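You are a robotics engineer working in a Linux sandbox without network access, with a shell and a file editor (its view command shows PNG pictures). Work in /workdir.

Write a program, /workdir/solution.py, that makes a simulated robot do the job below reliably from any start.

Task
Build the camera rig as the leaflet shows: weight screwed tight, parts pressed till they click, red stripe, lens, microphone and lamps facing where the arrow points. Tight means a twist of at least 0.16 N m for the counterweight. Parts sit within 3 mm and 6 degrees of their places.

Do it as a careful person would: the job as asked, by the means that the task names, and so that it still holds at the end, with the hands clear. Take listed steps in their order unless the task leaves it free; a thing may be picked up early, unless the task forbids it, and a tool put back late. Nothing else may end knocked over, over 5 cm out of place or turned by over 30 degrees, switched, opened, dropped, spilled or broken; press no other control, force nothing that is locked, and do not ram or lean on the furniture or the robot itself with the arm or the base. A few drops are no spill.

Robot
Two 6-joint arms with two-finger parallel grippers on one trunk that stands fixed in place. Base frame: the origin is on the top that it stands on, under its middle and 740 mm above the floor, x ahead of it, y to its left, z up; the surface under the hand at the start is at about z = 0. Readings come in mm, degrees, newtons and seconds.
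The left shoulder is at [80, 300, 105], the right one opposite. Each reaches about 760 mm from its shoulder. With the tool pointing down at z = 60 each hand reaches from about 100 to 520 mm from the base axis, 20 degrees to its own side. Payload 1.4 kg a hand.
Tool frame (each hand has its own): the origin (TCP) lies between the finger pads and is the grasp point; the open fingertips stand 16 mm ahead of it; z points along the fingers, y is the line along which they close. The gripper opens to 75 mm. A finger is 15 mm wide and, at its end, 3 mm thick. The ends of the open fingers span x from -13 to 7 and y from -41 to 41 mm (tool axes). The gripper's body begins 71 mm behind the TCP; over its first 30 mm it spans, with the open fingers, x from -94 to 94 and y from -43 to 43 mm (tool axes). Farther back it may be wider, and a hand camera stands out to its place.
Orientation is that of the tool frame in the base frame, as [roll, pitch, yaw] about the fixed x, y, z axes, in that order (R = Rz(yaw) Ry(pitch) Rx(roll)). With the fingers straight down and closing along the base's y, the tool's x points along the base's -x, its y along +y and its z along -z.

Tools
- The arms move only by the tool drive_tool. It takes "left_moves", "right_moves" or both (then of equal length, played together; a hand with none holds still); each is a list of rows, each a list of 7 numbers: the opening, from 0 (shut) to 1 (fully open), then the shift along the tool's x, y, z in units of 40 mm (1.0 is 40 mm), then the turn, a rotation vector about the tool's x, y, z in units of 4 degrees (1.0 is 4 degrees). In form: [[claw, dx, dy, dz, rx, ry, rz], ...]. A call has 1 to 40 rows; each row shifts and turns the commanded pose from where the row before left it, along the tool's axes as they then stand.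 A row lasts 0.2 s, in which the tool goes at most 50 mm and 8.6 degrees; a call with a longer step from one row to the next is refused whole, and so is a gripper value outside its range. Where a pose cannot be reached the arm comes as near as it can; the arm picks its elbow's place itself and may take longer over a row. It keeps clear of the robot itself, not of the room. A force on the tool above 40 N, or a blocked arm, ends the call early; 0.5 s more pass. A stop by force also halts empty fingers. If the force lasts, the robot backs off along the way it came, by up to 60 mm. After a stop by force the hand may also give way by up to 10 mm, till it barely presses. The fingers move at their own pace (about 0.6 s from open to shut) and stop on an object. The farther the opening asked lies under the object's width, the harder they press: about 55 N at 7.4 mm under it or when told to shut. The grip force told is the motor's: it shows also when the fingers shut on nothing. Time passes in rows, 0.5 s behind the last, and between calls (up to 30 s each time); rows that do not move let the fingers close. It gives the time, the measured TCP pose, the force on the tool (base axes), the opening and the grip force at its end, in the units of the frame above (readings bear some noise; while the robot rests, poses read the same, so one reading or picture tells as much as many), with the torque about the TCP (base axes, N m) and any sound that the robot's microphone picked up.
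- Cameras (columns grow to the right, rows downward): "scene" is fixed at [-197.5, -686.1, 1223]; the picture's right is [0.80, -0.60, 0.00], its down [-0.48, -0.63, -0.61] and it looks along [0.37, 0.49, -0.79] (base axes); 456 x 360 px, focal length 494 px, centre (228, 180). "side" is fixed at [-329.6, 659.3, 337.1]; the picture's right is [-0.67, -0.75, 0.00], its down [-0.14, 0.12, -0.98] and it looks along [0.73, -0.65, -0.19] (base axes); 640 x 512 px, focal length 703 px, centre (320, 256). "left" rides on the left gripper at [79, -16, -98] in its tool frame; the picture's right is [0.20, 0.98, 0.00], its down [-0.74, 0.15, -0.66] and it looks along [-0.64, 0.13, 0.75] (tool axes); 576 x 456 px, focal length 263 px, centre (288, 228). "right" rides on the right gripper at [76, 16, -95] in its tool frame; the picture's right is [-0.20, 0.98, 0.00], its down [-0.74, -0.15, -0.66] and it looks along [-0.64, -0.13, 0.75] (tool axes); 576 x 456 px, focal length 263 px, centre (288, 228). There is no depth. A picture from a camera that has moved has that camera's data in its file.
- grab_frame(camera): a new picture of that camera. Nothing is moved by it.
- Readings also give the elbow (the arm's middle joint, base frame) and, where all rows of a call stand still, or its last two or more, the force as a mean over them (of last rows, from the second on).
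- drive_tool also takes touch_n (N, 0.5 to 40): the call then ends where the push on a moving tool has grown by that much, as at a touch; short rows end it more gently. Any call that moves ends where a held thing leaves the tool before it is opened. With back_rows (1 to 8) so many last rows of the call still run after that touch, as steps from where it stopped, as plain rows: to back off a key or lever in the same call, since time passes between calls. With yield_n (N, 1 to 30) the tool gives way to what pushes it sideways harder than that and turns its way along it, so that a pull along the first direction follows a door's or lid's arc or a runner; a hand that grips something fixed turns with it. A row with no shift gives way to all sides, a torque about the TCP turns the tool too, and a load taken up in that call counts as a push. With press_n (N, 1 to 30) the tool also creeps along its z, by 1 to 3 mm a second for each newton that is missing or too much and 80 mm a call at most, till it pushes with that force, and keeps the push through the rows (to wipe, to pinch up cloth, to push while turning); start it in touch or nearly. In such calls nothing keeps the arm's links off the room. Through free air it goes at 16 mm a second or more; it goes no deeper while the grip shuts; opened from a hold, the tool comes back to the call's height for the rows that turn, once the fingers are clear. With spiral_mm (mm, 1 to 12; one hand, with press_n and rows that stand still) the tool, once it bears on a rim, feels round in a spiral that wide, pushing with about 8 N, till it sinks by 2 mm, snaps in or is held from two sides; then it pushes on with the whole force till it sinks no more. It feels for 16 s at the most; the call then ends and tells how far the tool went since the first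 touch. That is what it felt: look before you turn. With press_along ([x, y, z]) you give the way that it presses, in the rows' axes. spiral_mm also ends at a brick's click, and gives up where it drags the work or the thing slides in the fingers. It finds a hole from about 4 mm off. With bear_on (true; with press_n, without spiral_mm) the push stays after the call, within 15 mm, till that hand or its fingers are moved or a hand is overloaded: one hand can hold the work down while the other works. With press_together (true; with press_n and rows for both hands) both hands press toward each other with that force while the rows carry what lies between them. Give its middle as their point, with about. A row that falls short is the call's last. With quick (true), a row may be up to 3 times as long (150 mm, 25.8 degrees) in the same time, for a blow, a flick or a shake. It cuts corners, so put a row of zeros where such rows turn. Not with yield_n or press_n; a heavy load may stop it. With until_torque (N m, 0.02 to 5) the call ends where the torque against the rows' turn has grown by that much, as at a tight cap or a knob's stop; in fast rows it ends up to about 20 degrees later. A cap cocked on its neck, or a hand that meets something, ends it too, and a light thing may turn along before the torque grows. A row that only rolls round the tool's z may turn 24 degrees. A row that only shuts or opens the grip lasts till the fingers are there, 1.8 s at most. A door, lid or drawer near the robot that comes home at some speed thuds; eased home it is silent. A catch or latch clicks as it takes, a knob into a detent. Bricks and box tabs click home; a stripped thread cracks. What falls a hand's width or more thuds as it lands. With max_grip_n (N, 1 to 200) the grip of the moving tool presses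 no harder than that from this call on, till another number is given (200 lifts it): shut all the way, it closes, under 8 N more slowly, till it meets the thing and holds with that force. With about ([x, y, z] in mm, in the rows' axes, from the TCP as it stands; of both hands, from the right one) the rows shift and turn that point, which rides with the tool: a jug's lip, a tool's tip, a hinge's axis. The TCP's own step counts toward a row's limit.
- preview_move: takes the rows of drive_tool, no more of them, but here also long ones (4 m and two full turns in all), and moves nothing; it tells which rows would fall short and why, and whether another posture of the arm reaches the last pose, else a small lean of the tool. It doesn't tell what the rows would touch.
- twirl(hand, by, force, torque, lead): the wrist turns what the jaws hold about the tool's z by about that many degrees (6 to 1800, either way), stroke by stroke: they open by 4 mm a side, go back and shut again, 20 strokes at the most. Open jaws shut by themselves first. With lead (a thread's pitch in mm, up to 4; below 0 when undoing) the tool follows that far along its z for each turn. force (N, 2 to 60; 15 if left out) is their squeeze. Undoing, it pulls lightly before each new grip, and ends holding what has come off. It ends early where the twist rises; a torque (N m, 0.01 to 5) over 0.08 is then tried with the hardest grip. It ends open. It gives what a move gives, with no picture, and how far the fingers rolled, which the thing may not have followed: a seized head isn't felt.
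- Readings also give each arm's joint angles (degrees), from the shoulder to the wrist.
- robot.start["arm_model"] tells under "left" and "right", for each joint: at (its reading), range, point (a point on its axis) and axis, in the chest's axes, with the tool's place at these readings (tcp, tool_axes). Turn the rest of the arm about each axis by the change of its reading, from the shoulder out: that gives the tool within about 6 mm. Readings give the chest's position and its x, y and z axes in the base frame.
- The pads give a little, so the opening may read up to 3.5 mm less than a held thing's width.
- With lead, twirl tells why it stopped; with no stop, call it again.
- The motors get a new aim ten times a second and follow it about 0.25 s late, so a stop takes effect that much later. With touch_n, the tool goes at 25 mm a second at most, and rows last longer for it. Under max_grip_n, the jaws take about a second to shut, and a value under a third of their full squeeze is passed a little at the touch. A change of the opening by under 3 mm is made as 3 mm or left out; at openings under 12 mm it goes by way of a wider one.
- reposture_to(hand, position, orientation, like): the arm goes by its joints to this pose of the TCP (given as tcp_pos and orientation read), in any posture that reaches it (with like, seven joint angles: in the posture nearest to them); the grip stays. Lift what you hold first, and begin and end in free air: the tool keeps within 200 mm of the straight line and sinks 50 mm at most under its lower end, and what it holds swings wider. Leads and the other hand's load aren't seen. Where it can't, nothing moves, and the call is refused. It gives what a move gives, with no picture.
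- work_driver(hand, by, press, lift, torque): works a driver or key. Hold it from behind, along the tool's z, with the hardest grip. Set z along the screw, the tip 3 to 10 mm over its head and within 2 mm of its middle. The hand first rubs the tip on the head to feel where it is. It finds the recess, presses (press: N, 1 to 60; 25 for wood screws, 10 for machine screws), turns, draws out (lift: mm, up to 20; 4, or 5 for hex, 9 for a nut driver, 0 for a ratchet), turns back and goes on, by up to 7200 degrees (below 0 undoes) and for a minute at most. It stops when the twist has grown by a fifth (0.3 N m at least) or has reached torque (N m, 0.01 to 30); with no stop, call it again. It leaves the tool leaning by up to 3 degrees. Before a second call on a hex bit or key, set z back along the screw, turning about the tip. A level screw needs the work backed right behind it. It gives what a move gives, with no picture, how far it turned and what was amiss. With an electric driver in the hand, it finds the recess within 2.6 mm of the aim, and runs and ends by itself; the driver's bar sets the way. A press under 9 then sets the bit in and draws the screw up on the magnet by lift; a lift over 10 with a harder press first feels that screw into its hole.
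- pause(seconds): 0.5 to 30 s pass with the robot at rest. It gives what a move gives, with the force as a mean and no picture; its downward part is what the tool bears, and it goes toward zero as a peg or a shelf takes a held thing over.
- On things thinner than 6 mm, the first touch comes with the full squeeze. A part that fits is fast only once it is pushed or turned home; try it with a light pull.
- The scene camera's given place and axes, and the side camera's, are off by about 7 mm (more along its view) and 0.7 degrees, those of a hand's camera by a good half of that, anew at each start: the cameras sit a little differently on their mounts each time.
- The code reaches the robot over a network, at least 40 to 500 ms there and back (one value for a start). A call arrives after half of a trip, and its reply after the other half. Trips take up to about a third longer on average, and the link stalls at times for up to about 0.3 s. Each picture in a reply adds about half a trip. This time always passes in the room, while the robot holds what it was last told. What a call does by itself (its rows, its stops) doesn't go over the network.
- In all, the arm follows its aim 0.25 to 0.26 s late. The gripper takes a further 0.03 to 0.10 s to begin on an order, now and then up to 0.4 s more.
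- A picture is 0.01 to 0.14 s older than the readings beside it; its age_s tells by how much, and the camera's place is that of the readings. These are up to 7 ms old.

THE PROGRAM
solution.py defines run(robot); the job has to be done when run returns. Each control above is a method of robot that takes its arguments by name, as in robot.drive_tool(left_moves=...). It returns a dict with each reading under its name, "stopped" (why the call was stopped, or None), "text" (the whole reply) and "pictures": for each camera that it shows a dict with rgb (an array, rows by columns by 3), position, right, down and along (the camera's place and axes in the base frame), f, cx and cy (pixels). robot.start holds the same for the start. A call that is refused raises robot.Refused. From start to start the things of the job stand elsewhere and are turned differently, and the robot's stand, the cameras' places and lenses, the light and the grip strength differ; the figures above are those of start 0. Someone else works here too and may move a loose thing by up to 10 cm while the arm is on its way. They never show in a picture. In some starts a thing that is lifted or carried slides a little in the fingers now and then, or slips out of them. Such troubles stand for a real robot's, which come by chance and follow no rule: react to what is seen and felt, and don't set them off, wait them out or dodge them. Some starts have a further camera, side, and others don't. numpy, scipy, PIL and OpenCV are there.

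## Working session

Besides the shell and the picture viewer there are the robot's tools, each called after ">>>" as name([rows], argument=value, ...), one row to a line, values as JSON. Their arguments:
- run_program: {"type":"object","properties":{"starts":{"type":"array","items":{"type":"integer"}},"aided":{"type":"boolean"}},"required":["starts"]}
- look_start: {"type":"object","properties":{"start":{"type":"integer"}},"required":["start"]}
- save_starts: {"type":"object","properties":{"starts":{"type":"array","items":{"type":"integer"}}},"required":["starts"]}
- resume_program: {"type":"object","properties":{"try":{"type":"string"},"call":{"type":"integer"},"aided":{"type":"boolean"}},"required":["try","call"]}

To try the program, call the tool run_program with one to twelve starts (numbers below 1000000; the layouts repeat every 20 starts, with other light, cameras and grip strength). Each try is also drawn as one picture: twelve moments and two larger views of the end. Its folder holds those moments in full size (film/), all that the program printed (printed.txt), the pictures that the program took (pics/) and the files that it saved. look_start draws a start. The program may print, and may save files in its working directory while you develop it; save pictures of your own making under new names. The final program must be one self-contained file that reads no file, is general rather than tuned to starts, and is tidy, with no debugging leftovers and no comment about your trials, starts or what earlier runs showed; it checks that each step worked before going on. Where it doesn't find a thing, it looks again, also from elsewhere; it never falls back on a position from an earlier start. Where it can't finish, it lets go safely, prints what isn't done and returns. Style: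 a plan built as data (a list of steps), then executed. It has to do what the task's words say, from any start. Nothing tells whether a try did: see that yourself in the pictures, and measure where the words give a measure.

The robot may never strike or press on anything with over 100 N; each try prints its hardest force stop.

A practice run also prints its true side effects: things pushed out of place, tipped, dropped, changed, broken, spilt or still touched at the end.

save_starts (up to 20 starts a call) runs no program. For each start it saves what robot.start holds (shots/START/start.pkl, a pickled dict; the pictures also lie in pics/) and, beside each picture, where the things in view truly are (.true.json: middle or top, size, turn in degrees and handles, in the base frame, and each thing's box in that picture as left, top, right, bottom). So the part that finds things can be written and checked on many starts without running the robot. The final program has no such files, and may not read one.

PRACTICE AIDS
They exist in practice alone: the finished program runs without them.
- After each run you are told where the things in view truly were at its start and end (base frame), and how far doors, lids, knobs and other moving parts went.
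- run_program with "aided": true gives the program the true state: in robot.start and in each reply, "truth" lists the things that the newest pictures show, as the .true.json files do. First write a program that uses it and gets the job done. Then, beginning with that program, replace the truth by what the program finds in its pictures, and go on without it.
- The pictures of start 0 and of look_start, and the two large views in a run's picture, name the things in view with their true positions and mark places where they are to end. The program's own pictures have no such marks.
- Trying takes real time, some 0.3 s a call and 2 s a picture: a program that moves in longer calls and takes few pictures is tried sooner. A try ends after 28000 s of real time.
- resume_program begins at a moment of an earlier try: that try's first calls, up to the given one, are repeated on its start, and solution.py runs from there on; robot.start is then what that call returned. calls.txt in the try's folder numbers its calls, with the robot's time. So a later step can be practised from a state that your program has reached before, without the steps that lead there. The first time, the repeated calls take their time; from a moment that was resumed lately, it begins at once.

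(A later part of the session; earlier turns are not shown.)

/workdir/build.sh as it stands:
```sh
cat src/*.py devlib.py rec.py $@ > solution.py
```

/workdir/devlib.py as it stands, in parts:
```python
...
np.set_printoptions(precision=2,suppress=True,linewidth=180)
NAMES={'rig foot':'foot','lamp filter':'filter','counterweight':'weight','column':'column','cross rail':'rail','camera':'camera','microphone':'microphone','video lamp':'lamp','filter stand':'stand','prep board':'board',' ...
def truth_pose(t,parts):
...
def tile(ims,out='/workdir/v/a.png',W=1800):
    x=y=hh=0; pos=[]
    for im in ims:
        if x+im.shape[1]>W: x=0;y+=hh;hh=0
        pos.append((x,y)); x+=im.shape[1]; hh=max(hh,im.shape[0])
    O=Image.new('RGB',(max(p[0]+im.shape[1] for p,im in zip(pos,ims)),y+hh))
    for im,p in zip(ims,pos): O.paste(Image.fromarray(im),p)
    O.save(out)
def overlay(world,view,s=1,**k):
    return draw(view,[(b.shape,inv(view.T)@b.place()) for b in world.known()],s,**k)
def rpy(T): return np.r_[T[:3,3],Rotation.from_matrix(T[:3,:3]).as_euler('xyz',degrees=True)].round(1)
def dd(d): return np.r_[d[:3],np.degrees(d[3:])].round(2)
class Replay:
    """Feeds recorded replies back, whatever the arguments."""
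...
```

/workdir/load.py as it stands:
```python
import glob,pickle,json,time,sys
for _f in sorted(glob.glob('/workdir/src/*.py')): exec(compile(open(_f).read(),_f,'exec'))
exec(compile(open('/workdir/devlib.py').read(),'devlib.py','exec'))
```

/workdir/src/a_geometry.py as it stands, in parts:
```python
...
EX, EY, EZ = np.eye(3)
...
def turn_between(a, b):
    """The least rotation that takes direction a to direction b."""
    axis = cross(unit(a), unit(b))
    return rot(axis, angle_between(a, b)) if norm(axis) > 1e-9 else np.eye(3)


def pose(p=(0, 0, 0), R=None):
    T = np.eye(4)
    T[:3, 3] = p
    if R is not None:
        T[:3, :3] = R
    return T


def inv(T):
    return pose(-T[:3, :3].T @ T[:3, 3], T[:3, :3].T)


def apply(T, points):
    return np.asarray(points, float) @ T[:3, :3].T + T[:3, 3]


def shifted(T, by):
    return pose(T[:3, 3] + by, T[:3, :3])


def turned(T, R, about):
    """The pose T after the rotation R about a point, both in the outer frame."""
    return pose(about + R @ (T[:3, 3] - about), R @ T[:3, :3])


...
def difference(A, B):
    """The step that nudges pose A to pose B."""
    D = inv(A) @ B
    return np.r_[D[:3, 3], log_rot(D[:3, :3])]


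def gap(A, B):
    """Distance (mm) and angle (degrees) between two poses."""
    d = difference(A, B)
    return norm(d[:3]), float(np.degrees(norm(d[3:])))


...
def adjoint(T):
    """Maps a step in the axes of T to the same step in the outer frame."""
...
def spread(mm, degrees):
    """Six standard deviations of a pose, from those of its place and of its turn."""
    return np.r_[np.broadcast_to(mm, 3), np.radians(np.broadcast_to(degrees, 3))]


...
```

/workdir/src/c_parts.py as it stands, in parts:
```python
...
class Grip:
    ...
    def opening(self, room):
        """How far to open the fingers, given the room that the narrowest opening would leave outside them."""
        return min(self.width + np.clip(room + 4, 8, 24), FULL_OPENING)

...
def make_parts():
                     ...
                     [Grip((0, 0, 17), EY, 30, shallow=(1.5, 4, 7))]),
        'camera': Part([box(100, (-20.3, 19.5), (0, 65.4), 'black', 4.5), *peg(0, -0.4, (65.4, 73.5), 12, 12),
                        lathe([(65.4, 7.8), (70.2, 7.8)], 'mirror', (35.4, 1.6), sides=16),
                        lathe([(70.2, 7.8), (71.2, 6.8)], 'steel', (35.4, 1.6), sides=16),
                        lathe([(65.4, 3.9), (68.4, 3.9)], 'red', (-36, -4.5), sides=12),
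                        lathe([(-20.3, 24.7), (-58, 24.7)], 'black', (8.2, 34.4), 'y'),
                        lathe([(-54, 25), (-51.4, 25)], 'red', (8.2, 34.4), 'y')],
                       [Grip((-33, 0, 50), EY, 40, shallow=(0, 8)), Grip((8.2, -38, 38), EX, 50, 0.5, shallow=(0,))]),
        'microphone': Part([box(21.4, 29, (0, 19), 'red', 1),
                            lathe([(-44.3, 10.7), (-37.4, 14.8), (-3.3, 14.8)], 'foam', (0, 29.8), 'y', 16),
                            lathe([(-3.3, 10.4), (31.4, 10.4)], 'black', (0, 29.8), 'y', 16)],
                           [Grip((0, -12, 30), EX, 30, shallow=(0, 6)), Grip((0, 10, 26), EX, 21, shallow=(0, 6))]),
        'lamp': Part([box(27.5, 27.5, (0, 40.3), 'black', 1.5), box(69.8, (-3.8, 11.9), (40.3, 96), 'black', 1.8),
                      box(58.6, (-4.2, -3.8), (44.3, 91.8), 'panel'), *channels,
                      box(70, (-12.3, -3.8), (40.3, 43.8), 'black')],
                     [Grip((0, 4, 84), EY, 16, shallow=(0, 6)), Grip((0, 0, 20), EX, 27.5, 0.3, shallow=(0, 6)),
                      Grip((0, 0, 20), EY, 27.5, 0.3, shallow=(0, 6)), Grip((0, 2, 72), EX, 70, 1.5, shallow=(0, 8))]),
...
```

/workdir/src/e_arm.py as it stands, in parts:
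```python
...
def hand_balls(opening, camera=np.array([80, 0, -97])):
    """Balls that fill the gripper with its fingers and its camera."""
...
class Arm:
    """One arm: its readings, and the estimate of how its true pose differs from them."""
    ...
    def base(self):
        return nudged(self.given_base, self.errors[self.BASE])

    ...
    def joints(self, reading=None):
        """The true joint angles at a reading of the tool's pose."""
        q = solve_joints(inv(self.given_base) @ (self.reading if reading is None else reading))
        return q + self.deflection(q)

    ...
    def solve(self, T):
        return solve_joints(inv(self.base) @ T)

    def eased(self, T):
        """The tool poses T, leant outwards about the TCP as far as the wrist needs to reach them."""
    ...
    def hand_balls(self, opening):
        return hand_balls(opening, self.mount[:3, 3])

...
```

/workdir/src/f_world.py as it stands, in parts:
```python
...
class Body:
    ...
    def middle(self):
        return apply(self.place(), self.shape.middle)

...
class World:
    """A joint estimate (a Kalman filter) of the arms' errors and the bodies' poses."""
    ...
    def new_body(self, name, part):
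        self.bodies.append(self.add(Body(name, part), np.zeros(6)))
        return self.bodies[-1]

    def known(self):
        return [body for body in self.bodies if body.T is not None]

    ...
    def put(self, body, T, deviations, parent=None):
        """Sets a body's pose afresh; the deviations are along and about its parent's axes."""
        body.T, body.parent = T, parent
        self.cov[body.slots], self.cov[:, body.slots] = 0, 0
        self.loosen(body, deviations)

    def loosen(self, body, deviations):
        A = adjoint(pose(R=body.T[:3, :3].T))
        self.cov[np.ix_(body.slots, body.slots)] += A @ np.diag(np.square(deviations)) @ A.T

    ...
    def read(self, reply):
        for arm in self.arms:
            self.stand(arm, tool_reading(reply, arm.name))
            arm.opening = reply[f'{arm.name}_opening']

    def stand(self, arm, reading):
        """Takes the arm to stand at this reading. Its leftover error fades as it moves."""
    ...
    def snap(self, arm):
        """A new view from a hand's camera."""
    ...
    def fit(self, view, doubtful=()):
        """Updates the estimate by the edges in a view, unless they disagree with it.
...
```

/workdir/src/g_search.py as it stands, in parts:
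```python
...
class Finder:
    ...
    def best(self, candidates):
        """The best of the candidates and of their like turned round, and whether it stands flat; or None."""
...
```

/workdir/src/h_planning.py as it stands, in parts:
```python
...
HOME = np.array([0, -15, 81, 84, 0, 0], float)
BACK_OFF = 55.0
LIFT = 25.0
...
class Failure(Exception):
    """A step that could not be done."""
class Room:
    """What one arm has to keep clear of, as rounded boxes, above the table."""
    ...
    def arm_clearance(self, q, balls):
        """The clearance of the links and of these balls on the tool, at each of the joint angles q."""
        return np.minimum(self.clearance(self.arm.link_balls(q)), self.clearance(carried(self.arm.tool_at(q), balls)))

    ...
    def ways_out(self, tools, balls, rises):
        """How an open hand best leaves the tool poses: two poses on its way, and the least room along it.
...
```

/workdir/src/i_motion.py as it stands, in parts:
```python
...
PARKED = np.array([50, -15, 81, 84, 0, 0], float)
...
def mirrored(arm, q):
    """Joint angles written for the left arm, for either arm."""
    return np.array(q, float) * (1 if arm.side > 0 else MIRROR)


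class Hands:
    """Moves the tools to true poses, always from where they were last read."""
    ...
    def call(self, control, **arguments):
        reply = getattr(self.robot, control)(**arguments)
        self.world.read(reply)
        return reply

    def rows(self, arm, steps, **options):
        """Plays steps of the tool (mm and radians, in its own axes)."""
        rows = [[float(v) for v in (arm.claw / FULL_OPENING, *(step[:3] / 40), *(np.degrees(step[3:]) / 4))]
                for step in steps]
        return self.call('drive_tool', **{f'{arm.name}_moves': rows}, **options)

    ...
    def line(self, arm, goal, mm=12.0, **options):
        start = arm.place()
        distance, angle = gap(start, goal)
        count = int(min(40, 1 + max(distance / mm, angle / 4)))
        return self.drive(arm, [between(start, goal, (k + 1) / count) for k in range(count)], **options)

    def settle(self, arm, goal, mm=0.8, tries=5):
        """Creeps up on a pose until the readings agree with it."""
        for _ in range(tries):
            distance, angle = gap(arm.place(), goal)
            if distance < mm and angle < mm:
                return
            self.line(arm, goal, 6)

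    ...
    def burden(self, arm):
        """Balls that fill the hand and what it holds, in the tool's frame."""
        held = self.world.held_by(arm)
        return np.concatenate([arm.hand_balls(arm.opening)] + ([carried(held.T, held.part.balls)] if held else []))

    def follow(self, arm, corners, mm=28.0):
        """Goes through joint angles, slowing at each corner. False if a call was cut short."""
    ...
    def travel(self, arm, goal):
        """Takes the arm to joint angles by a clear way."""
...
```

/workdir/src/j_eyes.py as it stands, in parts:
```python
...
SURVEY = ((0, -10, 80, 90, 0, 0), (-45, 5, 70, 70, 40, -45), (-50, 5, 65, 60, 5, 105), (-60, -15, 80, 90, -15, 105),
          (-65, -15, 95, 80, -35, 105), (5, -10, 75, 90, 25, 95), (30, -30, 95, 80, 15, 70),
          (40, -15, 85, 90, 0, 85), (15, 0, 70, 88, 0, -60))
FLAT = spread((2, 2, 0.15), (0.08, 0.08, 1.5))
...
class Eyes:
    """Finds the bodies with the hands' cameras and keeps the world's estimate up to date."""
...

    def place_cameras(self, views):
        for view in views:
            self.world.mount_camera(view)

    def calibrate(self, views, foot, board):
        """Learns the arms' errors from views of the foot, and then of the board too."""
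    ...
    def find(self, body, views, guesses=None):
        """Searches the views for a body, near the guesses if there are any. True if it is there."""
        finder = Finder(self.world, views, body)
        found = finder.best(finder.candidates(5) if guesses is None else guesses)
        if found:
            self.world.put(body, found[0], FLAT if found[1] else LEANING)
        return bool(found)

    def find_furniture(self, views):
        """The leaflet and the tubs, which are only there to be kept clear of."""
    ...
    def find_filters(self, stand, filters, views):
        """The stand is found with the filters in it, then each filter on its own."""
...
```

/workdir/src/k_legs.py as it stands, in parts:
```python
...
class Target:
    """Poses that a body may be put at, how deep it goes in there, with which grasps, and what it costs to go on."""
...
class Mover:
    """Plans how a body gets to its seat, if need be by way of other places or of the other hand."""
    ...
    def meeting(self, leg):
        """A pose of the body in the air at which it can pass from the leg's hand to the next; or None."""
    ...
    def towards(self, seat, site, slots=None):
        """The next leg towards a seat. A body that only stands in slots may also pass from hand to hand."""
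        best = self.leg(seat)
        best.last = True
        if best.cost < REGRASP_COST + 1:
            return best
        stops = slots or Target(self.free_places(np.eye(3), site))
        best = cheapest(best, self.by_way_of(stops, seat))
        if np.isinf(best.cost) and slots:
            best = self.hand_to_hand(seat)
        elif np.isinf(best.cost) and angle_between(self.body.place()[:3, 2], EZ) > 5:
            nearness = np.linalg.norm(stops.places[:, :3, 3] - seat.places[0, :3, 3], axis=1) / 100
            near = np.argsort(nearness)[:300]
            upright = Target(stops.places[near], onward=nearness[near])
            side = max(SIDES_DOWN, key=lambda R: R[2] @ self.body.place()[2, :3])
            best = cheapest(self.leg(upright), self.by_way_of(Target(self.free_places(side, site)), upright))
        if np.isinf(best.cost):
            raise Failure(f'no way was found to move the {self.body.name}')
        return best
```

```bash
cd /workdir && df -h . | tail -1 && cat > src/l_job.py <<'EOF'


# ---------------------------------------------------------------- the job


class Step:
    """A part to be fitted onto an earlier one: where it sits in that one's frame, how deep, and how it is fastened."""

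    def __init__(self, name, kind, onto, seat, depth, fastening):
        self.name, self.kind, self.onto = name, kind, onto
        self.seat, self.depth, self.fastening = pose(seat), depth, fastening


PLAN = [
    Step('counterweight', 'weight', 'foot', (0, 62, 17), 14.0, 'screw'),
    Step('column', 'column', 'foot', (0, -15, 17), 18.3, 'press'),
    Step('cross rail', 'rail', 'column', (0, 0, 99.7), 10.0, 'press'),
    Step('camera', 'camera', 'cross rail', (0, 0, 16.1), 8.4, 'press'),
    Step('microphone', 'microphone', 'camera', (0, -0.4, 65.4), 8.1, 'press'),
    Step('first lamp', 'lamp', 'cross rail', (115, 0, 16.1), 11.7, 'press'),
    Step('second lamp', 'lamp', 'cross rail', (-115, 0, 16.1), 11.7, 'press'),
    Step('first filter', 'filter', 'first lamp', (0, -6.7, 43.8), 44.0, 'slide'),
    Step('second filter', 'filter', 'second lamp', (0, -6.7, 43.8), 44.0, 'slide'),
]
SLOT_DEPTH = 12.0
IN_HAND = spread((2.5, 0.7, 2.5), (1.5, 4, 1.5))


class Setback(Exception):
    """Something went otherwise than planned, and the step is to be taken up afresh."""


class Job:
    def __init__(self, robot):
        self.world, self.parts = World(robot), make_parts()
        self.hands = Hands(robot, self.world)
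        self.eyes = Eyes(self.world, self.hands, self.parts)
        self.fitted, self.shunned = {}, []

    def survey(self):
        world, hands, eyes = self.world, self.hands, self.eyes

        def new(kind):
            return world.new_body(kind, self.parts[kind])

        for arm in world.arms:
            hands.follow(arm, [arm.joints(), HOME, mirrored(arm, PARKED)])
        views = []
        for arm in world.arms:
            arm.claw = 0
            for q in SURVEY:
                hands.follow(arm, [arm.joints(), mirrored(arm, q)])
                views.append(world.snap(arm))
            hands.follow(arm, [arm.joints(), mirrored(arm, PARKED)])
        self.fitted['foot'] = new('foot')
        eyes.calibrate(views, self.fitted['foot'], new('board'))
        self.stand = new('stand')
        eyes.find_filters(self.stand, [new('filter'), new('filter')], views)
        eyes.find_furniture(views)
        for kind in ('column', 'rail', 'camera', 'lamp', 'lamp', 'microphone', 'weight'):
            eyes.find(new(kind), views)

    def site(self):
        """The box on the table that the rail will stand over."""
        return self.fitted['foot'].place() @ pose((0, -15, 0)), (-140, -15, 0), (140, 15, 100)

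    def seat(self, step):
        return self.fitted[step.onto].place() @ step.seat

    def sunk(self, body):
        """How deep a loose body stands in a slot."""
        return SLOT_DEPTH if body.name == 'filter' and body.place()[2, 2] > 0.9 else 0.0

    def plan(self, step):
        """The body to use for a step, and its next leg."""
        world, part, options = self.world, self.parts[step.kind], []
        loose = [body for body in world.known() if body.part is part and body not in self.fitted.values()]
        upright = part.grasps[:, 2, 2] < -0.999 if step.fastening == 'screw' else True
        for body in [body for body in loose if body.parent in world.arms] or loose:
            slots = None
            if step.kind == 'filter':
                places = [self.stand.place() @ pose(slot) for slot in SLOTS]
                free = [T for T in places if all(gap(T, other.place())[0] > 10 for other in loose if other is not body)]
                slots = Target(free, SLOT_DEPTH)
            mover = Mover(world, body, self.sunk(body), self.shunned)
            options.append((body, mover.towards(Target([self.seat(step)], step.depth, upright), self.site(), slots)))
        if not options or np.isinf(min(leg.cost for _, leg in options)):
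            raise Failure(f'no way was found to bring the {step.name}')
        return min(options, key=lambda option: option[1].cost)

    def install(self, step):
        for _ in range(10):
            body, leg = self.plan(step)
            self.world.rename(body, leg.like)
            if body.parent is not leg.arm:
                self.take(body, leg)
            if leg.last:
                self.bring(body, lambda: self.seat(step), step.depth)
                getattr(self, step.fastening)(body, step)
                self.fitted[step.name] = body
                self.let_go(body, leg, self.fitted[step.onto])
                self.eyes.look(leg.arm, body)
                return
            if leg.next:
                self.hand_over(body, leg)
            else:
                self.put_down(body, leg)

    def make_way(self, arm):
        for other in self.world.arms:
            if other is not arm:
                self.hands.park(other)

    def reach(self, body, leg):
        """Brings the open hand round the body, looking on the way."""
        arm, hands, part = leg.arm, self.hands, body.part
        grip, room = part.grips[leg.grasp], Room(self.world, arm, [body], alone=True)
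        tool = (body.place() @ leg.take)[None]
        narrow = arm.hand_balls(grip.opening(0))
        stages, clear = room.ways_out(tool, narrow, part.rises[leg.grasp])
        near, far = inv(body.place()) @ stages[:, 0]
        arm.claw = grip.opening(min(clear[0] + 2, room.arm_clearance(arm.solve(tool), narrow)[0]))
        hands.travel(arm, arm.solve(body.place() @ far))
        for _ in range(3):
            self.eyes.look(arm, body)
            if gap(arm.place(), body.place() @ far)[0] < 8:
                break
            hands.line(arm, body.place() @ far)
        hands.line(arm, body.place() @ near)
        hands.settle(arm, body.place() @ near, 2, 1)
        hands.settle(arm, body.place() @ leg.take, 1, 3)

    def pinch(self, body, leg):
        """Shuts the fingers on the body, which then lies square between them."""
        arm, grip = leg.arm, body.part.grips[leg.grasp]
        self.hands.grip(arm, 0)
        if not grip.width - 5 < arm.opening < grip.width + 3:
            raise Setback(f'the fingers shut to {arm.opening:.1f} mm on the {body.name}')
        T = inv(arm.place()) @ body.place()
        point, axis = apply(inv(leg.hold @ inv(body.part.grasps[leg.grasp])), grip.point), leg.hold[:3, 1]
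        point = apply(leg.hold @ inv(body.part.grasps[leg.grasp]), grip.point)
        T = turned(T, turn_between(T[:3, :3] @ axis, EY), apply(T, point))
        self.world.put(body, shifted(T, -apply(T, point)[1] * EY), IN_HAND, arm)

    def take(self, body, leg):
        arm, depth = leg.arm, self.sunk(body)
        self.make_way(arm)
        self.reach(body, leg)
        self.pinch(body, leg)
        start = arm.place()
        if depth:
            self.hands.line(arm, shifted(start, (depth + 2) * EZ), 4)
        self.hands.line(arm, arm.eased(shifted(start, (depth + LIFT) * EZ)), 8)

    def bring(self, body, goal, depth):
        """Carries the held body to just above its goal and lines it up by sight."""
        arm, hands = body.parent, self.hands

        def above(height):
            return shifted(goal(), height * goal()[:3, 2]) @ inv(body.T)

        hands.travel(arm, arm.solve(arm.eased(above(depth + LIFT))))
        self.world.loosen(body, IN_HAND)
        self.eyes.look(arm, body)
        for _ in range(3):
            hands.settle(arm, above(depth + 3), 0.5)
            self.eyes.look(arm, body)
            if gap(arm.place(), above(depth + 3))[0] < 1:
                break
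        hands.settle(arm, above(depth + 2), 0.4)

    def push(self, arm, way, newtons, rows, **options):
        along = [float(v) for v in arm.place()[:3, :3].T @ way]
        return self.hands.rows(arm, np.zeros((rows, 6)), press_n=newtons, press_along=along, **options)

    def put_down(self, body, leg):
        arm, depth = leg.arm, SLOT_DEPTH if body.name == 'filter' else 0
        self.bring(body, lambda: leg.place, depth)
        self.push(arm, -EZ, 3, 5)
        self.let_go(body, leg, None)
        self.world.put(body, leg.place, FLAT)
        self.eyes.look(arm, body)

    def hand_over(self, body, leg):
        giver, taker = leg.arm, leg.next.arm
        self.eyes.look(giver, body)
        leg.hold = inv(body.T)
        place = Mover(self.world, body).meeting(leg)
        self.hands.travel(giver, giver.solve(place @ leg.hold))
        self.reach(body, leg.next)
        self.pinch(body, leg.next)
        self.hands.grip(giver, body.part.grips[leg.grasp].opening(6))
        self.hands.line(giver, giver.place() @ pose(-BACK_OFF * EZ))
        self.hands.park(giver)

    def let_go(self, body, leg, base):
        """Opens the fingers and backs away from a body that now stands on its own."""
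        arm, hands, part = leg.arm, self.hands, body.part
        grip, room = part.grips[leg.grasp], Room(self.world, arm, [body], alone=True)
        tool, narrow = arm.place()[None], arm.hand_balls(grip.opening(0))
        stages, clear = room.ways_out(tool, narrow, part.rises[leg.grasp])
        self.world.put(body, inv(base.place()) @ body.place() if base else body.place(), spread(1.5, 1.5), base)
        hands.grip(arm, grip.opening(min(clear[0] + 2, room.arm_clearance(arm.solve(tool), narrow)[0])))
        hands.line(arm, stages[0, 0], 7)
        hands.line(arm, stages[1, 0])

    def screw(self, body, step):
        arm = body.parent
        self.push(arm, -EZ, 4, 5)
        for _ in range(3):
            self.hands.call('twirl', hand=arm.name, by=1800, torque=0.25, lead=2.0)

    def press(self, body, step):
        arm = body.parent
        self.push(arm, -EZ, 6, 6)
        self.push(arm, -EZ, 26, 6)

    def slide(self, body, step):
        arm = body.parent
        self.push(arm, -EZ, 4, 15)
        self.push(arm, -EZ, 15, 6)
EOF
python - <<'EOF'
p='/workdir/src/l_job.py'; s=open(p).read()
s=s.replace("""        point, axis = apply(inv(leg.hold @ inv(body.part.grasps[leg.grasp])), grip.point), leg.hold[:3, 1]
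        point = apply(leg.hold @ inv(body.part.grasps[leg.grasp]), grip.point)
""","""        point, axis = apply(leg.hold @ inv(body.part.grasps[leg.grasp]), grip.point), leg.hold[:3, 1]
""")
open(p,'w').write(s)
p='/workdir/src/k_legs.py'; s=open(p).read()
s=s.replace("""        if np.isinf(best.cost):
            raise Failure(f'no way was found to move the {self.body.name}')
""","")
open(p,'w').write(s)
p='/workdir/src/f_world.py'; s=open(p).read()
s=s.replace('''    def loosen(self''','''    def rename(self, body, like):
        """Describes a symmetric body by a like pose."""
        A = adjoint(inv(like))
        body.T = body.T @ like
        self.cov[body.slots] = A @ self.cov[body.slots]
        self.cov[:, body.slots] = self.cov[:, body.slots] @ A.T

    def loosen(self''')
open(p,'w').write(s)
p='/workdir/src/i_motion.py'; s=open(p).read()
s=s.replace("return np.concatenate([arm.hand_balls(arm.opening)]","return np.concatenate([arm.hand_balls(max(arm.opening, arm.claw))]")
s+='''
    def park(self, arm):
        if np.abs(arm.joints() - mirrored(arm, PARKED)).max() > 10:
            self.travel(arm, mirrored(arm, PARKED))
'''
open(p,'w').write(s)
p='/workdir/src/j_eyes.py'; s=open(p).read()
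s=s.replace('''    def place_cameras(self''','''    def look(self, arm, body):
        view = self.world.snap(arm)
        return self.world.fit(view, [body])

    def place_cameras(self''')
open(p,'w').write(s)
EOF
cat > rec.py <<'EOF'

class Recorder:
    def __init__(s,robot,start=None,count=0):
        s.r=robot; s.start=start or robot.start; s.Refused=robot.Refused; s.log=[('start',{},s.start)]; s.count=count; s.truth={}
    def __getattr__(s,name):
        def f(**k):
            s.count+=1
            r=getattr(s.r,name)(**k); s.log.append((name,k,r))
            if TRACE: trace(s,name,k,r)
            return r
        return f
    def save(s): pickle.dump(s.log,open('log.pkl','wb'))
TRACE=True; LINES=[]
def note(*a): LINES.append(' '.join(str(x) for x in a))
def say(*a): note(*a); print(*a)
USUAL=('clock','left_','right_','left joints','right joints','chest ')
def extra(r): return ' | '.join(l for l in r['text'].split('\n') if l.strip() and not l.startswith(USUAL))[:300]
def trace(s,name,k,r):
    if name=='grab_frame': return
    h=k.get('hand') or ('left' if 'left_moves' in k else 'right'); o={a:b for a,b in k.items() if 'moves' not in a and a not in('hand','press_along')}
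    note('  #%d'%s.count,name[:5],h[0],len(k.get(h+'_moves',[])),o or '',r[h+'_tcp_pos'],'F',r.get(h+'_mean force',r[h+'_contact_force']),'o',r[h+'_opening'],r['stopped'] or '',extra(r))
def snapshot(job):
    w=job.world; key={id(p):k for k,p in job.parts.items()}
    return dict(start=w.robot.start,count=w.robot.count,cov=w.cov.copy(),arms=[{k:(v.copy() if hasattr(v,'copy') else v) for k,v in a.__dict__.items()} for a in w.arms],
        bodies=[(b.name,key[id(b.part)],b.T,None if b.parent is None else w.members.index(b.parent)) for b in w.bodies],fitted={k:w.bodies.index(b) for k,b in job.fitted.items()})
def restore(job,d):
    w=job.world
    for a,x in zip(w.arms,d['arms']): a.__dict__.update(x)
    for n,k,T,p in d['bodies']: w.new_body(n,job.parts[k]).T=T
    for b,(n,k,T,p) in zip(w.bodies,d['bodies']): b.parent=None if p is None else w.members[p]
    w.cov=d['cov']; job.fitted={k:w.bodies[i] for k,i in d['fitted'].items()}; job.stand=[b for b in w.bodies if b.name=='stand'][0]
def instrument(job):
    w=job.world; fit=w.fit
    def traced(view,doubtful=(),**k):
        before={b:b.T for b in doubtful}; shown=fit(view,doubtful,**k)
        if 'foot' in job.fitted and hasattr(job,'stand'):
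            tr=getattr(w.robot,'log',[[0,0,{}]])[-1][2].get('truth') if isinstance(w.robot,Recorder) else None
            note('  #%d look'%w.robot.count,view.arm.name[0],' '.join('%s:%.0f/%.2f'%(b.name[:4],*v) for b,v in shown.items() if v[0]>8),*['| d%s %s'%(b.name[:4],dd(difference(before[b],b.T)).round(1).tolist()) for b in doubtful])
            if tr: note('      truth',*['%s%s y%s t%s'%(NAMES[t['name']][:4],t['centre'],t['yaw'],t['tilt']) for t in tr if NAMES.get(t['name']) in [b.name for b in doubtful]+['foot']],'est',*[np.r_[b.middle(),rpy(b.place())[3:]].round(1).tolist() for b in doubtful])
        return shown
    w.fit=traced
def dev_run(robot,body,checkpoint=None):
    import traceback
    d=pickle.load(open(checkpoint,'rb')) if checkpoint else None
    robot=Recorder(robot,*((d['start'],d['count']) if d else ())); job=Job(robot)
    if d: restore(job,d)
    instrument(job)
    def mark(name): pickle.dump(snapshot(job),open('ck_%s.pkl'%name,'wb')); say('CHECKPOINT',name,robot.count)
    try: body(job,mark)
    except Exception: say(traceback.format_exc()[-900:])
    robot.save(); open('trace.txt','w').write('\n'.join(LINES)+'\n')
EOF
cat > x2.py <<'EOF'
def body(job,mark):
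    job.survey(); mark('0')
    for i,step in enumerate(PLAN[:3]):
        note('STEP',step.name); job.install(step); mark(str(i+1))
def run(robot): dev_run(robot,body)
EOF
bash build.sh x2.py && python -c "import solution"
```

```text
/dev/vda        252G  1.7G   80G   3% /
```

>>> run_program(starts=[1], aided=true)

```text
start 1: the program ran to its end; ended at 282 s after 150 calls; force stops 0; side effects: none; picture: runs/008_start1/film.png
truly, at the start (base frame, mm): rig foot middle [318.0, 30.0, 28.0], turned -90.0 degrees; lamp filter middle [273.0, -260.0, 49.0], turned -90.0 degrees; lamp filter middle [323.0, -260.0, 49.0], turned -90.0 degrees; counterweight middle [297.0, -137.0, 26.0], turned -16.0 degrees; column middle [268.0, 170.0, 65.0], turned -90.0 degrees; cross rail middle [465.0, 30.0, 24.0], turned -90.0 degrees; camera middle [270.0, 262.0, 47.0], turned 16.0 degrees; microphone middle [455.0, 319.0, 33.0], turned 24.0 degrees; video lamp middle [391.0, -220.0, 58.0], turned 176.0 degrees; video lamp middle [438.0, -300.0, 58.0], turned -86.0 degrees; filter stand middle [298.0, -260.0, 18.0], turned -90.0 degrees; green napkin middle [434.0, -478.0, 20.0], its own corners [[363.0, -566.0, 6.0], [509.0, -558.0, 6.0], [512.0, -422.0, 7.0], [354.0, -428.0, 5.0]], 27% lying open; camera rig leaflet middle [627.0, 259.0, 133.0], turned -90.0 degrees; napkin tub middle [433.0, -545.0, 30.0], turned -90.0 degrees; prep board middle [353.0, 30.0, 5.0], turned -90.0 degrees; towel tub middle [433.0, 575.0, 30.0], turned -90.0 degrees
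truly, at the end (base frame, mm): rig foot middle [318.0, 30.0, 28.0], turned -90.0 degrees; lamp filter middle [273.0, -260.0, 49.0], turned -90.0 degrees; lamp filter middle [323.0, -260.0, 49.0], turned -90.0 degrees; counterweight middle [380.0, 30.0, 49.0], turned -19.0 degrees; column middle [302.0, -37.0, 40.0], turned 39.0 degrees; cross rail middle [301.0, 22.0, 66.0], turned -90.0 degrees; camera middle [270.0, 262.0, 47.0], turned 16.0 degrees; microphone middle [455.0, 319.0, 33.0], turned 24.0 degrees; video lamp middle [391.0, -220.0, 58.0], turned 176.0 degrees; video lamp middle [438.0, -300.0, 58.0], turned -86.0 degrees; prep board middle [353.0, 30.0, 5.0], turned -90.0 degrees; green napkin middle [434.0, -478.0, 20.0], its own corners [[363.0, -566.0, 6.0], [509.0, -558.0, 6.0], [512.0, -422.0, 7.0], [354.0, -428.0, 5.0]], 27% lying open; napkin tub middle [433.0, -545.0, 30.0], turned -90.0 degrees; red napkin middle [433.0, -611.0, 20.0], its own corners [[355.0, -664.0, 23.0], [513.0, -670.0, 7.0], [512.0, -547.0, 5.0], [358.0, -548.0, 10.0]], 24% lying open; filter stand middle [298.0, -260.0, 18.0], turned -90.0 degrees; orange t-shirt middle [641.0, -125.0, 40.0], its own corners (two of the hem, then the upper outer ends) [[661.0, -75.0, 5.0], [657.0, -140.0, 6.0], [662.0, -210.0, 5.0], [600.0, -59.0, 5.0]], the middle of its top edge [649.0, -177.0, 52.0], 17% lying open
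CHECKPOINT 0 40
CHECKPOINT 1 80
CHECKPOINT 2 113
CHECKPOINT 3 150
```

```bash
cd /workdir && ls runs/008_start1 && sed -n '/STEP counter/,$p' runs/008_start1/trace.txt | cut -c1-260
```

```text
calls.txt
ck_0.pkl
ck_1.pkl
ck_2.pkl
ck_3.pkl
film
film.png
log.pkl
pics
printed.txt
solution.py
trace.txt
STEP counterweight
  #41 drive r 36  [294.0, -133.0, 90.8] F [1.3, 0.0, 1.1] o 63.1  
  #42 look r foot:158/0.86 boar:165/1.00 rail:257/0.84 micr:35/0.99 weig:90/0.74 | dweig [0.0, -0.0, 0.0, -0.0, -0.0, 0.1]
      truth foot[318.0, 30.0, 28.0] y-90.0 t0 weig[297.0, -137.0, 26.0] y-16.0 t0 est [297.0, -138.1, 26.1, -0.0, -0.0, -117.7]
  #43 drive r 3  [296.7, -132.1, 55.8] F [0.2, 0.0, 2.1] o 63.1  
  #44 drive r 1  [294.8, -133.5, 57.1] F [2.6, 1.3, 0.5] o 63.1  
  #45 drive r 4  [295.2, -132.5, 37.1] F [-0.4, -0.1, 1.8] o 63.1  
  #46 drive r 1  [295.8, -132.5, 36.7] F [-0.7, -0.29, 0.36] o 47.1  
  #47 drive r 4  [294.8, -131.4, 58.5] F [0.5, 0.1, -5.6] o 47.1  
  #48 drive r 22  [377.2, 34.4, 94.9] F [-5.5, -8.0, -7.7] o 47.1  
  #49 look r foot:181/0.73 boar:166/1.00 colu:22/1.00 rail:133/1.00 micr:47/0.84 weig:68/0.77 | dweig [1.2, 2.0, 0.4, 2.9, -2.3, -0.0]
      truth foot[318.0, 30.0, 28.0] y-90.0 t0 weig[378.0, 28.0, 82.0] y11.0 t1 est [379.0, 26.2, 82.3, 3.4, -0.8, -90.6]
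  #50 drive r 4  [380.6, 37.1, 73.8] F [-2.8, -2.2, -3.8] o 47.1  
  #51 drive r 1  [377.7, 36.0, 71.6] F [-5.8, -7.0, -5.9] o 47.1  
  #52 drive r 1  [378.5, 36.7, 74.0] F [3.4, 3.9, -1.5] o 47.1  
  #53 drive r 1  [377.8, 34.9, 71.7] F [6.2, 7.2, -0.8] o 47.1  
  #54 drive r 1  [378.0, 36.2, 72.8] F [4.4, 5.6, -3.1] o 47.1  
  #55 look r foot:208/0.61 boar:135/0.96 colu:18/1.00 rail:133/0.96 micr:47/0.93 weig:68/0.50 | dweig [-0.1, -0.1, -0.2, 0.2, 0.1, -0.0]
      truth foot[318.0, 30.0, 28.0] y-90.0 t0 weig[377.0, 31.0, 59.0] y11.0 t4 est [378.4, 28.6, 59.7, 0.1, 0.4, -90.2]
  #56 drive r 1  [379.8, 37.1, 73.4] F [-4.4, -5.9, -6.1] o 47.1  
  #57 drive r 1  [379.1, 35.3, 71.8] F [4.2, 6.1, -3.2] o 47.1  
  #58 drive r 1  [377.9, 35.7, 73.6] F [-2.5, -2.7, -7.2] o 47.1  
  #59 drive r 1  [378.4, 35.9, 73.9] F [-0.7, -2.1, -5.5] o 47.1  
  #60 drive r 1  [379.8, 35.5, 74.0] F [-7.4, -7.5, -7.8] o 47.1  
  #61 look r foot:205/0.68 boar:138/1.00 colu:18/1.00 rail:134/0.95 micr:43/0.91 weig:68/0.52 | dweig [-0.0, -0.0, -0.0, 0.2, -0.0, 0.0]
      truth foot[318.0, 30.0, 28.0] y-90.0 t0 weig[379.0, 31.0, 61.0] y11.0 t4 est [379.9, 28.1, 61.4, 0.2, 0.2, -90.0]
  #62 drive r 1  [380.8, 35.1, 72.6] F [-5.2, -5.2, -6.1] o 47.1  
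  #63 drive r 1  [378.6, 35.8, 72.2] F [-2.0, -1.4, -4.5] o 47.1  
  #64 drive r 1  [379.0, 35.1, 71.8] F [1.2, 0.8, -4.2] o 47.1  
  #65 drive r 1  [377.6, 34.4, 73.8] F [5.8, 7.6, -1.6] o 47.1  
  #66 drive r 1  [380.0, 34.8, 74.2] F [5.3, 6.5, -3.3] o 47.1  
  #67 look r foot:203/0.70 boar:139/1.00 colu:18/1.00 rail:134/0.98 micr:42/0.91 weig:67/0.51 | dweig [-0.0, -0.0, -0.1, 0.1, -0.1, -0.0]
      truth foot[318.0, 30.0, 28.0] y-90.0 t0 weig[379.0, 30.0, 60.0] y11.0 t4 est [380.1, 27.5, 61.1, 0.0, 0.0, -90.1]
  #68 drive r 1  [380.1, 35.2, 71.7] F [-1.7, -1.5, -5.1] o 47.1  
  #69 drive r 1  [379.2, 35.0, 70.8] F [3.6, 5.0, -2.8] o 47.1  
  #70 drive r 1  [378.5, 34.4, 71.4] F [-3.9, -4.9, -6.3] o 47.1  
  #71 drive r 1  [379.4, 35.7, 74.3] F [-4.7, -4.2, -4.9] o 47.1  
  #72 drive r 1  [378.3, 34.9, 71.0] F [4.8, 5.0, 0.1] o 47.1  
  #73 drive r 5 {'press_n': 4} [378.1, 34.8, 70.5] F [2.57, 2.49, -0.02] o 47.1  
  #74 twirl r 0 {'by': 1800, 'torque': 0.25, 'lead': 2.0} [380.8, 35.5, 69.3] F [-5.5, -6.8, -5.4] o 47.9 the arm has no room for the strokes fingers rolled: 30.0 | strokes: 1 | stopped: the arm has no room for the strokes
  #75 twirl r 0 {'by': 1800, 'torque': 0.25, 'lead': 2.0} [380.7, 34.9, 68.6] F [2.53, 2.09, -2.83] o 47.9 the arm has no room for the strokes fingers rolled: 0.0 | strokes: 0 | stopped: the arm has no room for the strokes
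  #76 twirl r 0 {'by': 1800, 'torque': 0.25, 'lead': 2.0} [379.9, 34.5, 66.5] F [3.99, 4.29, -3.59] o 47.9 the arm has no room for the strokes fingers rolled: 0.0 | strokes: 0 | stopped: the arm has no room for the strokes
  #77 drive r 1  [379.4, 33.6, 68.0] F [3.32, 3.85, -1.71] o 62.7  
  #78 drive r 3  [379.9, 33.2, 88.5] F [-4.8, -3.6, -2.4] o 62.7  
  #79 drive r 3  [380.4, 34.9, 122.4] F [3.3, 3.9, 2.2] o 62.7  
  #80 look r foot:275/0.89 boar:152/1.00 colu:39/0.85 rail:220/0.75 came:50/0.82 weig:92/0.63 | dweig [0.1, -0.3, -2.7, 0.1, 0.2, 0.1]
      truth foot[318.0, 30.0, 28.0] y-90.0 t0 weig[380.0, 30.0, 49.0] y-19.0 t0 est [381.3, 27.6, 50.6, -0.4, -1.5, -120.1]
CHECKPOINT 1 80
STEP column
  #81 drive r 40  [232.1, -502.4, 224.7] F [-1.9, 2.4, -3.1] o 62.7  
  #82 drive r 1  [234.1, -506.6, 232.2] F [0.3, -0.6, -0.7] o 62.7  
  #83 drive l 23  [268.2, 202.4, 132.7] F [0.7, 0.7, 1.1] o 48.3  
  #84 look l foot:55/1.00 boar:67/1.00 colu:98/0.88 rail:204/0.97 came:67/0.88 lamp:18/1.00 weig:21/0.98 | dcolu [0.2, 0.1, 0.0, -0.0, -0.0, -0.4]
      truth foot[318.0, 30.0, 28.0] y-90.0 t0 colu[268.0, 170.0, 65.0] y-90.0 t0 est [268.9, 169.9, 65.0, 0.0, -0.0, -90.7]
  #85 drive l 4  [269.3, 185.6, 99.9] F [2.5, 0.7, 1.5] o 48.3  
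  #86 drive l 4  [268.8, 175.0, 83.1] F [1.1, 0.7, 0.6] o 48.3  
  #87 drive l 1  [269.4, 174.8, 83.1] F [0.04, 0.21, 0.38] o 25.5  
  #88 drive l 4  [269.8, 174.6, 106.6] F [-1.9, 0.5, -2.9] o 25.5  
  #89 drive l 8  [306.4, 40.1, 140.8] F [-4.0, 3.8, -4.4] o 25.5  
  #90 look l foot:143/0.95 boar:136/1.00 colu:63/0.50 rail:288/0.95 weig:86/0.64 | dcolu [-0.0, -0.0, 0.0, 0.0, 0.0, -0.0]
      truth foot[318.0, 30.0, 28.0] y-90.0 t0 colu[300.0, 31.0, 124.0] y-90.0 t1 est [300.6, 30.1, 125.0, -0.3, 0.5, -90.2]
  #91 drive l 4  [310.7, 39.0, 120.7] F [0.2, -0.1, 0.1] o 25.5  
  #92 drive l 1  [308.1, 39.0, 118.3] F [2.3, -0.8, -0.6] o 25.5  
  #93 drive l 1  [307.4, 38.3, 118.1] F [2.0, -0.6, -0.6] o 25.5  
  #94 drive l 1  [308.6, 38.5, 118.2] F [2.6, -1.5, 1.4] o 25.5  
  #95 drive l 1  [307.2, 37.8, 118.6] F [0.9, -2.0, -2.3] o 25.5  
  #96 look l foot:142/1.00 boar:84/1.00 colu:61/0.58 rail:244/0.96 weig:87/0.81 | dcolu [-1.7, 0.1, 0.4, -0.2, 1.8, -0.2]
      truth foot[318.0, 30.0, 28.0] y-90.0 t0 colu[301.0, 28.0, 102.0] y-90.0 t0 est [302.0, 27.6, 103.3, -0.2, 1.8, -90.4]
  #97 drive l 1  [308.7, 39.1, 117.9] F [3.4, -4.1, 0.1] o 25.5  
  #98 drive l 1  [307.7, 39.6, 117.5] F [0.9, -2.2, -0.3] o 25.5  
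  #99 drive l 1  [307.2, 38.6, 118.2] F [0.5, -0.1, -2.3] o 25.5  
  #100 look l foot:140/1.00 boar:78/1.00 colu:62/0.34 rail:228/0.94 weig:89/0.80 | dcolu [0.1, -0.0, -0.0, 0.0, -0.0, 0.0]
      truth foot[318.0, 30.0, 28.0] y-90.0 t0 colu[301.0, 28.0, 102.0] y-90.0 t2 est [301.5, 27.5, 103.4, -0.2, -0.3, -90.3]
  #101 drive l 1  [308.5, 38.8, 118.1] F [-2.4, 1.0, -0.9] o 25.5  
  #102 look l foot:140/1.00 boar:78/1.00 colu:62/0.34 rail:232/0.95 weig:89/0.80 | dcolu [0.0, -0.0, 0.0, -0.0, -0.0, 0.0]
      truth foot[318.0, 30.0, 28.0] y-90.0 t0 colu[302.0, 28.0, 102.0] y-90.0 t2 est [302.4, 27.2, 103.6, -0.1, -0.3, -90.3]
  #103 drive l 1  [310.7, 39.6, 117.0] F [-1.7, 1.5, -2.5] o 25.5  
  #104 drive l 1  [308.9, 39.1, 116.7] F [2.2, -1.3, -1.0] o 25.5  
  #105 drive l 1  [309.3, 40.0, 117.4] F [3.1, -2.0, 0.5] o 25.5  
  #106 drive l 1  [308.1, 39.4, 117.2] F [-1.5, 1.1, -1.7] o 25.5  
  #107 drive l 1  [307.6, 38.9, 116.9] F [-1.0, 1.7, -2.0] o 25.5  
  #108 drive l 6 {'press_n': 6} [307.4, 38.9, 115.5] F [0.37, 1.08, 5.97] o 25.5  
  #109 drive l 6 {'press_n': 26} [310.0, 23.6, 105.8] F [-0.14, 0.61, 16.12] o 25.5  
  #110 drive l 1  [308.1, 34.5, 95.2] F [-0.3, -0.3, 5.1] o 49.4  
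  #111 drive l 4  [310.1, 37.7, 118.4] F [0.0, 0.0, -0.4] o 49.4  
  #112 drive l 4  [308.5, 55.0, 151.1] F [4.5, -4.8, 2.1] o 49.4  
  #113 look l foot:129/0.93 boar:113/1.00 colu:85/0.15 rail:281/0.95 lamp:29/1.00 weig:94/0.83 | dcolu [-0.0, 0.0, -0.0, 0.0, -0.0, -0.0]
      truth foot[318.0, 30.0, 28.0] y-90.0 t0 colu[302.0, -37.0, 40.0] y72.0 t90 est [305.8, 11.7, 91.9, 0.6, -4.8, -90.5]
CHECKPOINT 2 113
STEP cross rail
  #114 drive l 25  [469.0, 68.3, 75.1] F [-8.8, 2.7, -2.8] o 39.5  
  #115 look l foot:67/0.24 boar:82/0.88 colu:54/0.04 rail:99/0.99 weig:85/0.85 | drail [-0.0, 0.0, -0.0, 0.0, 0.0, 0.0]
      truth foot[318.0, 30.0, 28.0] y-90.0 t0 rail[465.0, 30.0, 24.0] y-90.0 t0 est [465.8, 28.8, 24.0, -0.1, -0.0, -90.1]
  #116 drive l 3  [469.6, 49.7, 44.7] F [-8.3, 3.0, -1.6] o 39.5  
  #117 drive l 4  [468.1, 39.1, 28.2] F [-1.1, 1.1, 0.7] o 39.5  
  #118 drive l 1  [468.5, 38.7, 27.8] F [-1.6, 1.34, 1.21] o 29.6  
  #119 drive l 4  [466.5, 40.1, 48.8] F [-0.6, 0.5, -3.6] o 29.6  
  #120 drive l 32  [309.3, 34.8, 184.5] F [-1.6, 1.1, -2.3] o 29.6  
  #121 look l foot:34/0.98 boar:144/1.00 rail:75/0.99 lamp:30/0.98 weig:21/1.00 | drail [0.7, 0.1, -0.5, 0.1, 0.1, -0.3]
      truth foot[318.0, 30.0, 28.0] y-90.0 t0 rail[301.0, 21.0, 184.0] y-90.0 t4 est [302.1, 20.7, 184.3, 1.1, -4.0, -90.4]
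  #122 drive l 4  [312.2, 31.4, 165.1] F [0.3, 1.0, -1.1] o 29.6  
  #123 drive l 1  [309.9, 31.7, 163.2] F [2.8, -1.7, -1.3] o 29.6  
  #124 drive l 1  [310.1, 31.5, 164.6] F [2.7, -1.2, -0.7] o 29.6  
  #125 drive l 1  [309.8, 32.0, 163.9] F [2.2, -1.3, -0.5] o 29.6  
  #126 drive l 1  [309.7, 31.6, 163.7] F [-1.7, 1.2, -3.5] o 29.6  
  #127 look l foot:45/0.97 boar:138/1.00 rail:67/1.00 lamp:25/1.00 weig:25/1.00 | drail [0.0, 0.1, -0.0, 0.0, -0.0, 0.0]
      truth foot[318.0, 30.0, 28.0] y-90.0 t0 rail[303.0, 18.0, 163.0] y-90.0 t5 est [303.5, 17.1, 163.3, 0.5, -4.9, -90.4]
  #128 drive l 1  [311.0, 30.5, 163.5] F [-4.5, 2.9, -4.6] o 29.6  
  #129 drive l 1  [310.1, 31.2, 164.4] F [3.8, -1.3, -0.5] o 29.6  
  #130 drive l 1  [309.3, 31.9, 163.8] F [2.6, -1.8, -0.4] o 29.6  
  #131 drive l 1  [309.2, 31.9, 163.8] F [2.0, -1.2, -0.4] o 29.6  
  #132 drive l 1  [309.2, 31.0, 166.0] F [-5.0, 4.0, -4.6] o 29.6  
  #133 look l foot:42/0.99 boar:140/1.00 rail:69/1.00 lamp:27/1.00 weig:25/1.00 | drail [0.0, 0.0, 0.0, 0.0, 0.0, 0.0]
      truth foot[318.0, 30.0, 28.0] y-90.0 t0 rail[303.0, 18.0, 165.0] y-90.0 t5 est [303.2, 16.7, 165.5, 0.8, -4.6, -90.4]
  #134 drive l 1  [310.1, 32.0, 163.4] F [2.2, -1.5, 1.4] o 29.6  
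  #135 drive l 1  [309.0, 31.0, 163.7] F [1.8, -1.1, -1.2] o 29.6  
  #136 drive l 1  [309.2, 31.1, 163.7] F [0.0, -0.7, -2.2] o 29.6  
  #137 drive l 1  [309.6, 31.3, 165.1] F [3.8, -0.8, -0.6] o 29.6  
  #138 drive l 1  [309.4, 31.0, 164.2] F [-1.1, 0.9, -4.0] o 29.6  
  #139 look l foot:45/0.97 boar:140/1.00 rail:67/1.00 lamp:25/1.00 weig:24/1.00 | drail [0.0, 0.0, -0.0, 0.0, -0.0, 0.0]
      truth foot[318.0, 30.0, 28.0] y-90.0 t0 rail[303.0, 18.0, 163.0] y-90.0 t5 est [303.7, 16.9, 163.8, 0.6, -4.6, -90.5]
  #140 drive l 1  [309.8, 31.1, 163.5] F [-0.9, 0.7, -2.0] o 29.6  
  #141 drive l 1  [309.3, 31.5, 162.2] F [3.8, -3.6, 0.2] o 29.6  
  #142 drive l 1  [309.4, 30.2, 164.1] F [-2.5, 2.8, -4.6] o 29.6  
  #143 drive l 1  [308.5, 31.2, 162.3] F [-2.9, 2.9, -4.7] o 29.6  
  #144 drive l 1  [309.5, 31.1, 163.7] F [-2.1, 0.7, -3.4] o 29.6  
  #145 drive l 6 {'press_n': 6} [308.9, 32.3, 145.4] F [3.27, -2.31, 0.54] o 29.6  
  #146 drive l 6 {'press_n': 26} [307.2, 33.9, 109.5] F [3.02, -1.85, 0.28] o 29.6  
  #147 drive l 1  [308.6, 32.7, 110.5] F [0.48, -0.55, -0.29] o 38.4  
  #148 drive l 3  [307.5, 32.2, 129.7] F [-0.4, -0.2, -0.9] o 38.4  
  #149 drive l 3  [308.6, 33.7, 165.7] F [-3.0, 0.7, -1.9] o 38.4  
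  #150 look l foot:64/0.98 boar:139/1.00 colu:63/0.05 rail:45/0.10 lamp:52/0.98 weig:46/0.90 | drail [-0.0, 0.0, 0.0, 0.0, -0.0, 0.0]
      truth foot[318.0, 30.0, 28.0] y-90.0 t0 rail[301.0, 22.0, 66.0] y-90.0 t17 est [303.6, 20.1, 108.6, 0.8, -4.8, -90.3]
CHECKPOINT 3 150
```

```bash
cd /workdir && cat > rp.py <<'EOF'
from load import *
exec(open('/workdir/rec.py').read()); TRACE=False
class Log:
    """random access to a run's calls by number"""
    def __init__(s,run):
        s.dir=f'/workdir/runs/{run}'; s.log=pickle.load(open(s.dir+'/log.pkl','rb')); s.start=s.log[0][2]
        s.first=len(open(s.dir+'/calls.txt').read().strip().split('\n'))-(len(s.log)-1)
    def __getitem__(s,n): return s.log[n-s.first]
def resumed(run,ck,ckrun=None):
    L=Log(run); d=pickle.load(open(f'/workdir/runs/{ckrun or run}/ck_{ck}.pkl','rb'))
    r=Replay.__new__(Replay); r.log=L.log; r.start=L.start; r.i=d['count']+1-L.first
    rec=Recorder(r,d['start'],d['count']); job=Job(rec); restore(job,d); return job,L
class Stop(Exception): pass
def views_at(job,calls,todo,draw_=None):
    out=[]; w=job.world; fit=w.fit
    def f(view,doubtful=(),**k):
        s=fit(view,doubtful,**k)
        if w.robot.count in calls:
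            out.append(draw_(w,view,s) if draw_ else overlay(w,view,1.5))
            if w.robot.count>=max(calls): raise Stop
        return s
    w.fit=f
    try: todo()
    except Stop: pass
    return out
EOF
cat > t17.py <<'EOF'
from rp import *
job,L=resumed('008_start1','0')
def d(w,v,s): print(w.robot.count,rpy(job.fitted['foot'].place()),[dd(a.errors[Arm.MOUNT]) for a in w.arms]); return overlay(w,v,1.5)
print(rpy(job.fitted['foot'].place()))
tile(views_at(job,[42,55,90,96],lambda:[job.install(s) for s in PLAN],d))
EOF
python t17.py
```

```text
[318.7  29.    9.9  -0.   -0.  -90.1]
42 [318.7  28.8   9.9  -0.   -0.  -90.1] [array([-0.78,  4.68,  1.18, -0.21,  0.33,  0.25]), array([-0.46, -5.06, -0.89,  0.18, -0.18, -0.06])]
55 [318.9  28.7   9.9  -0.   -0.  -90.2] [array([-0.78,  4.69,  1.17, -0.22,  0.33,  0.25]), array([-0.59, -4.99, -0.56,  0.17, -0.16, -0.06])]
90 [319.   28.7   9.8  -0.   -0.  -90.1] [array([-0.56,  4.74,  0.93, -0.19,  0.32,  0.24]), array([-0.71, -4.92, -0.46,  0.19, -0.17, -0.04])]
96 [319.   28.7   9.8  -0.    0.  -90.1] [array([-0.62,  4.62,  1.07, -0.19,  0.34,  0.21]), array([-0.7 , -4.91, -0.48,  0.19, -0.17, -0.04])]
```

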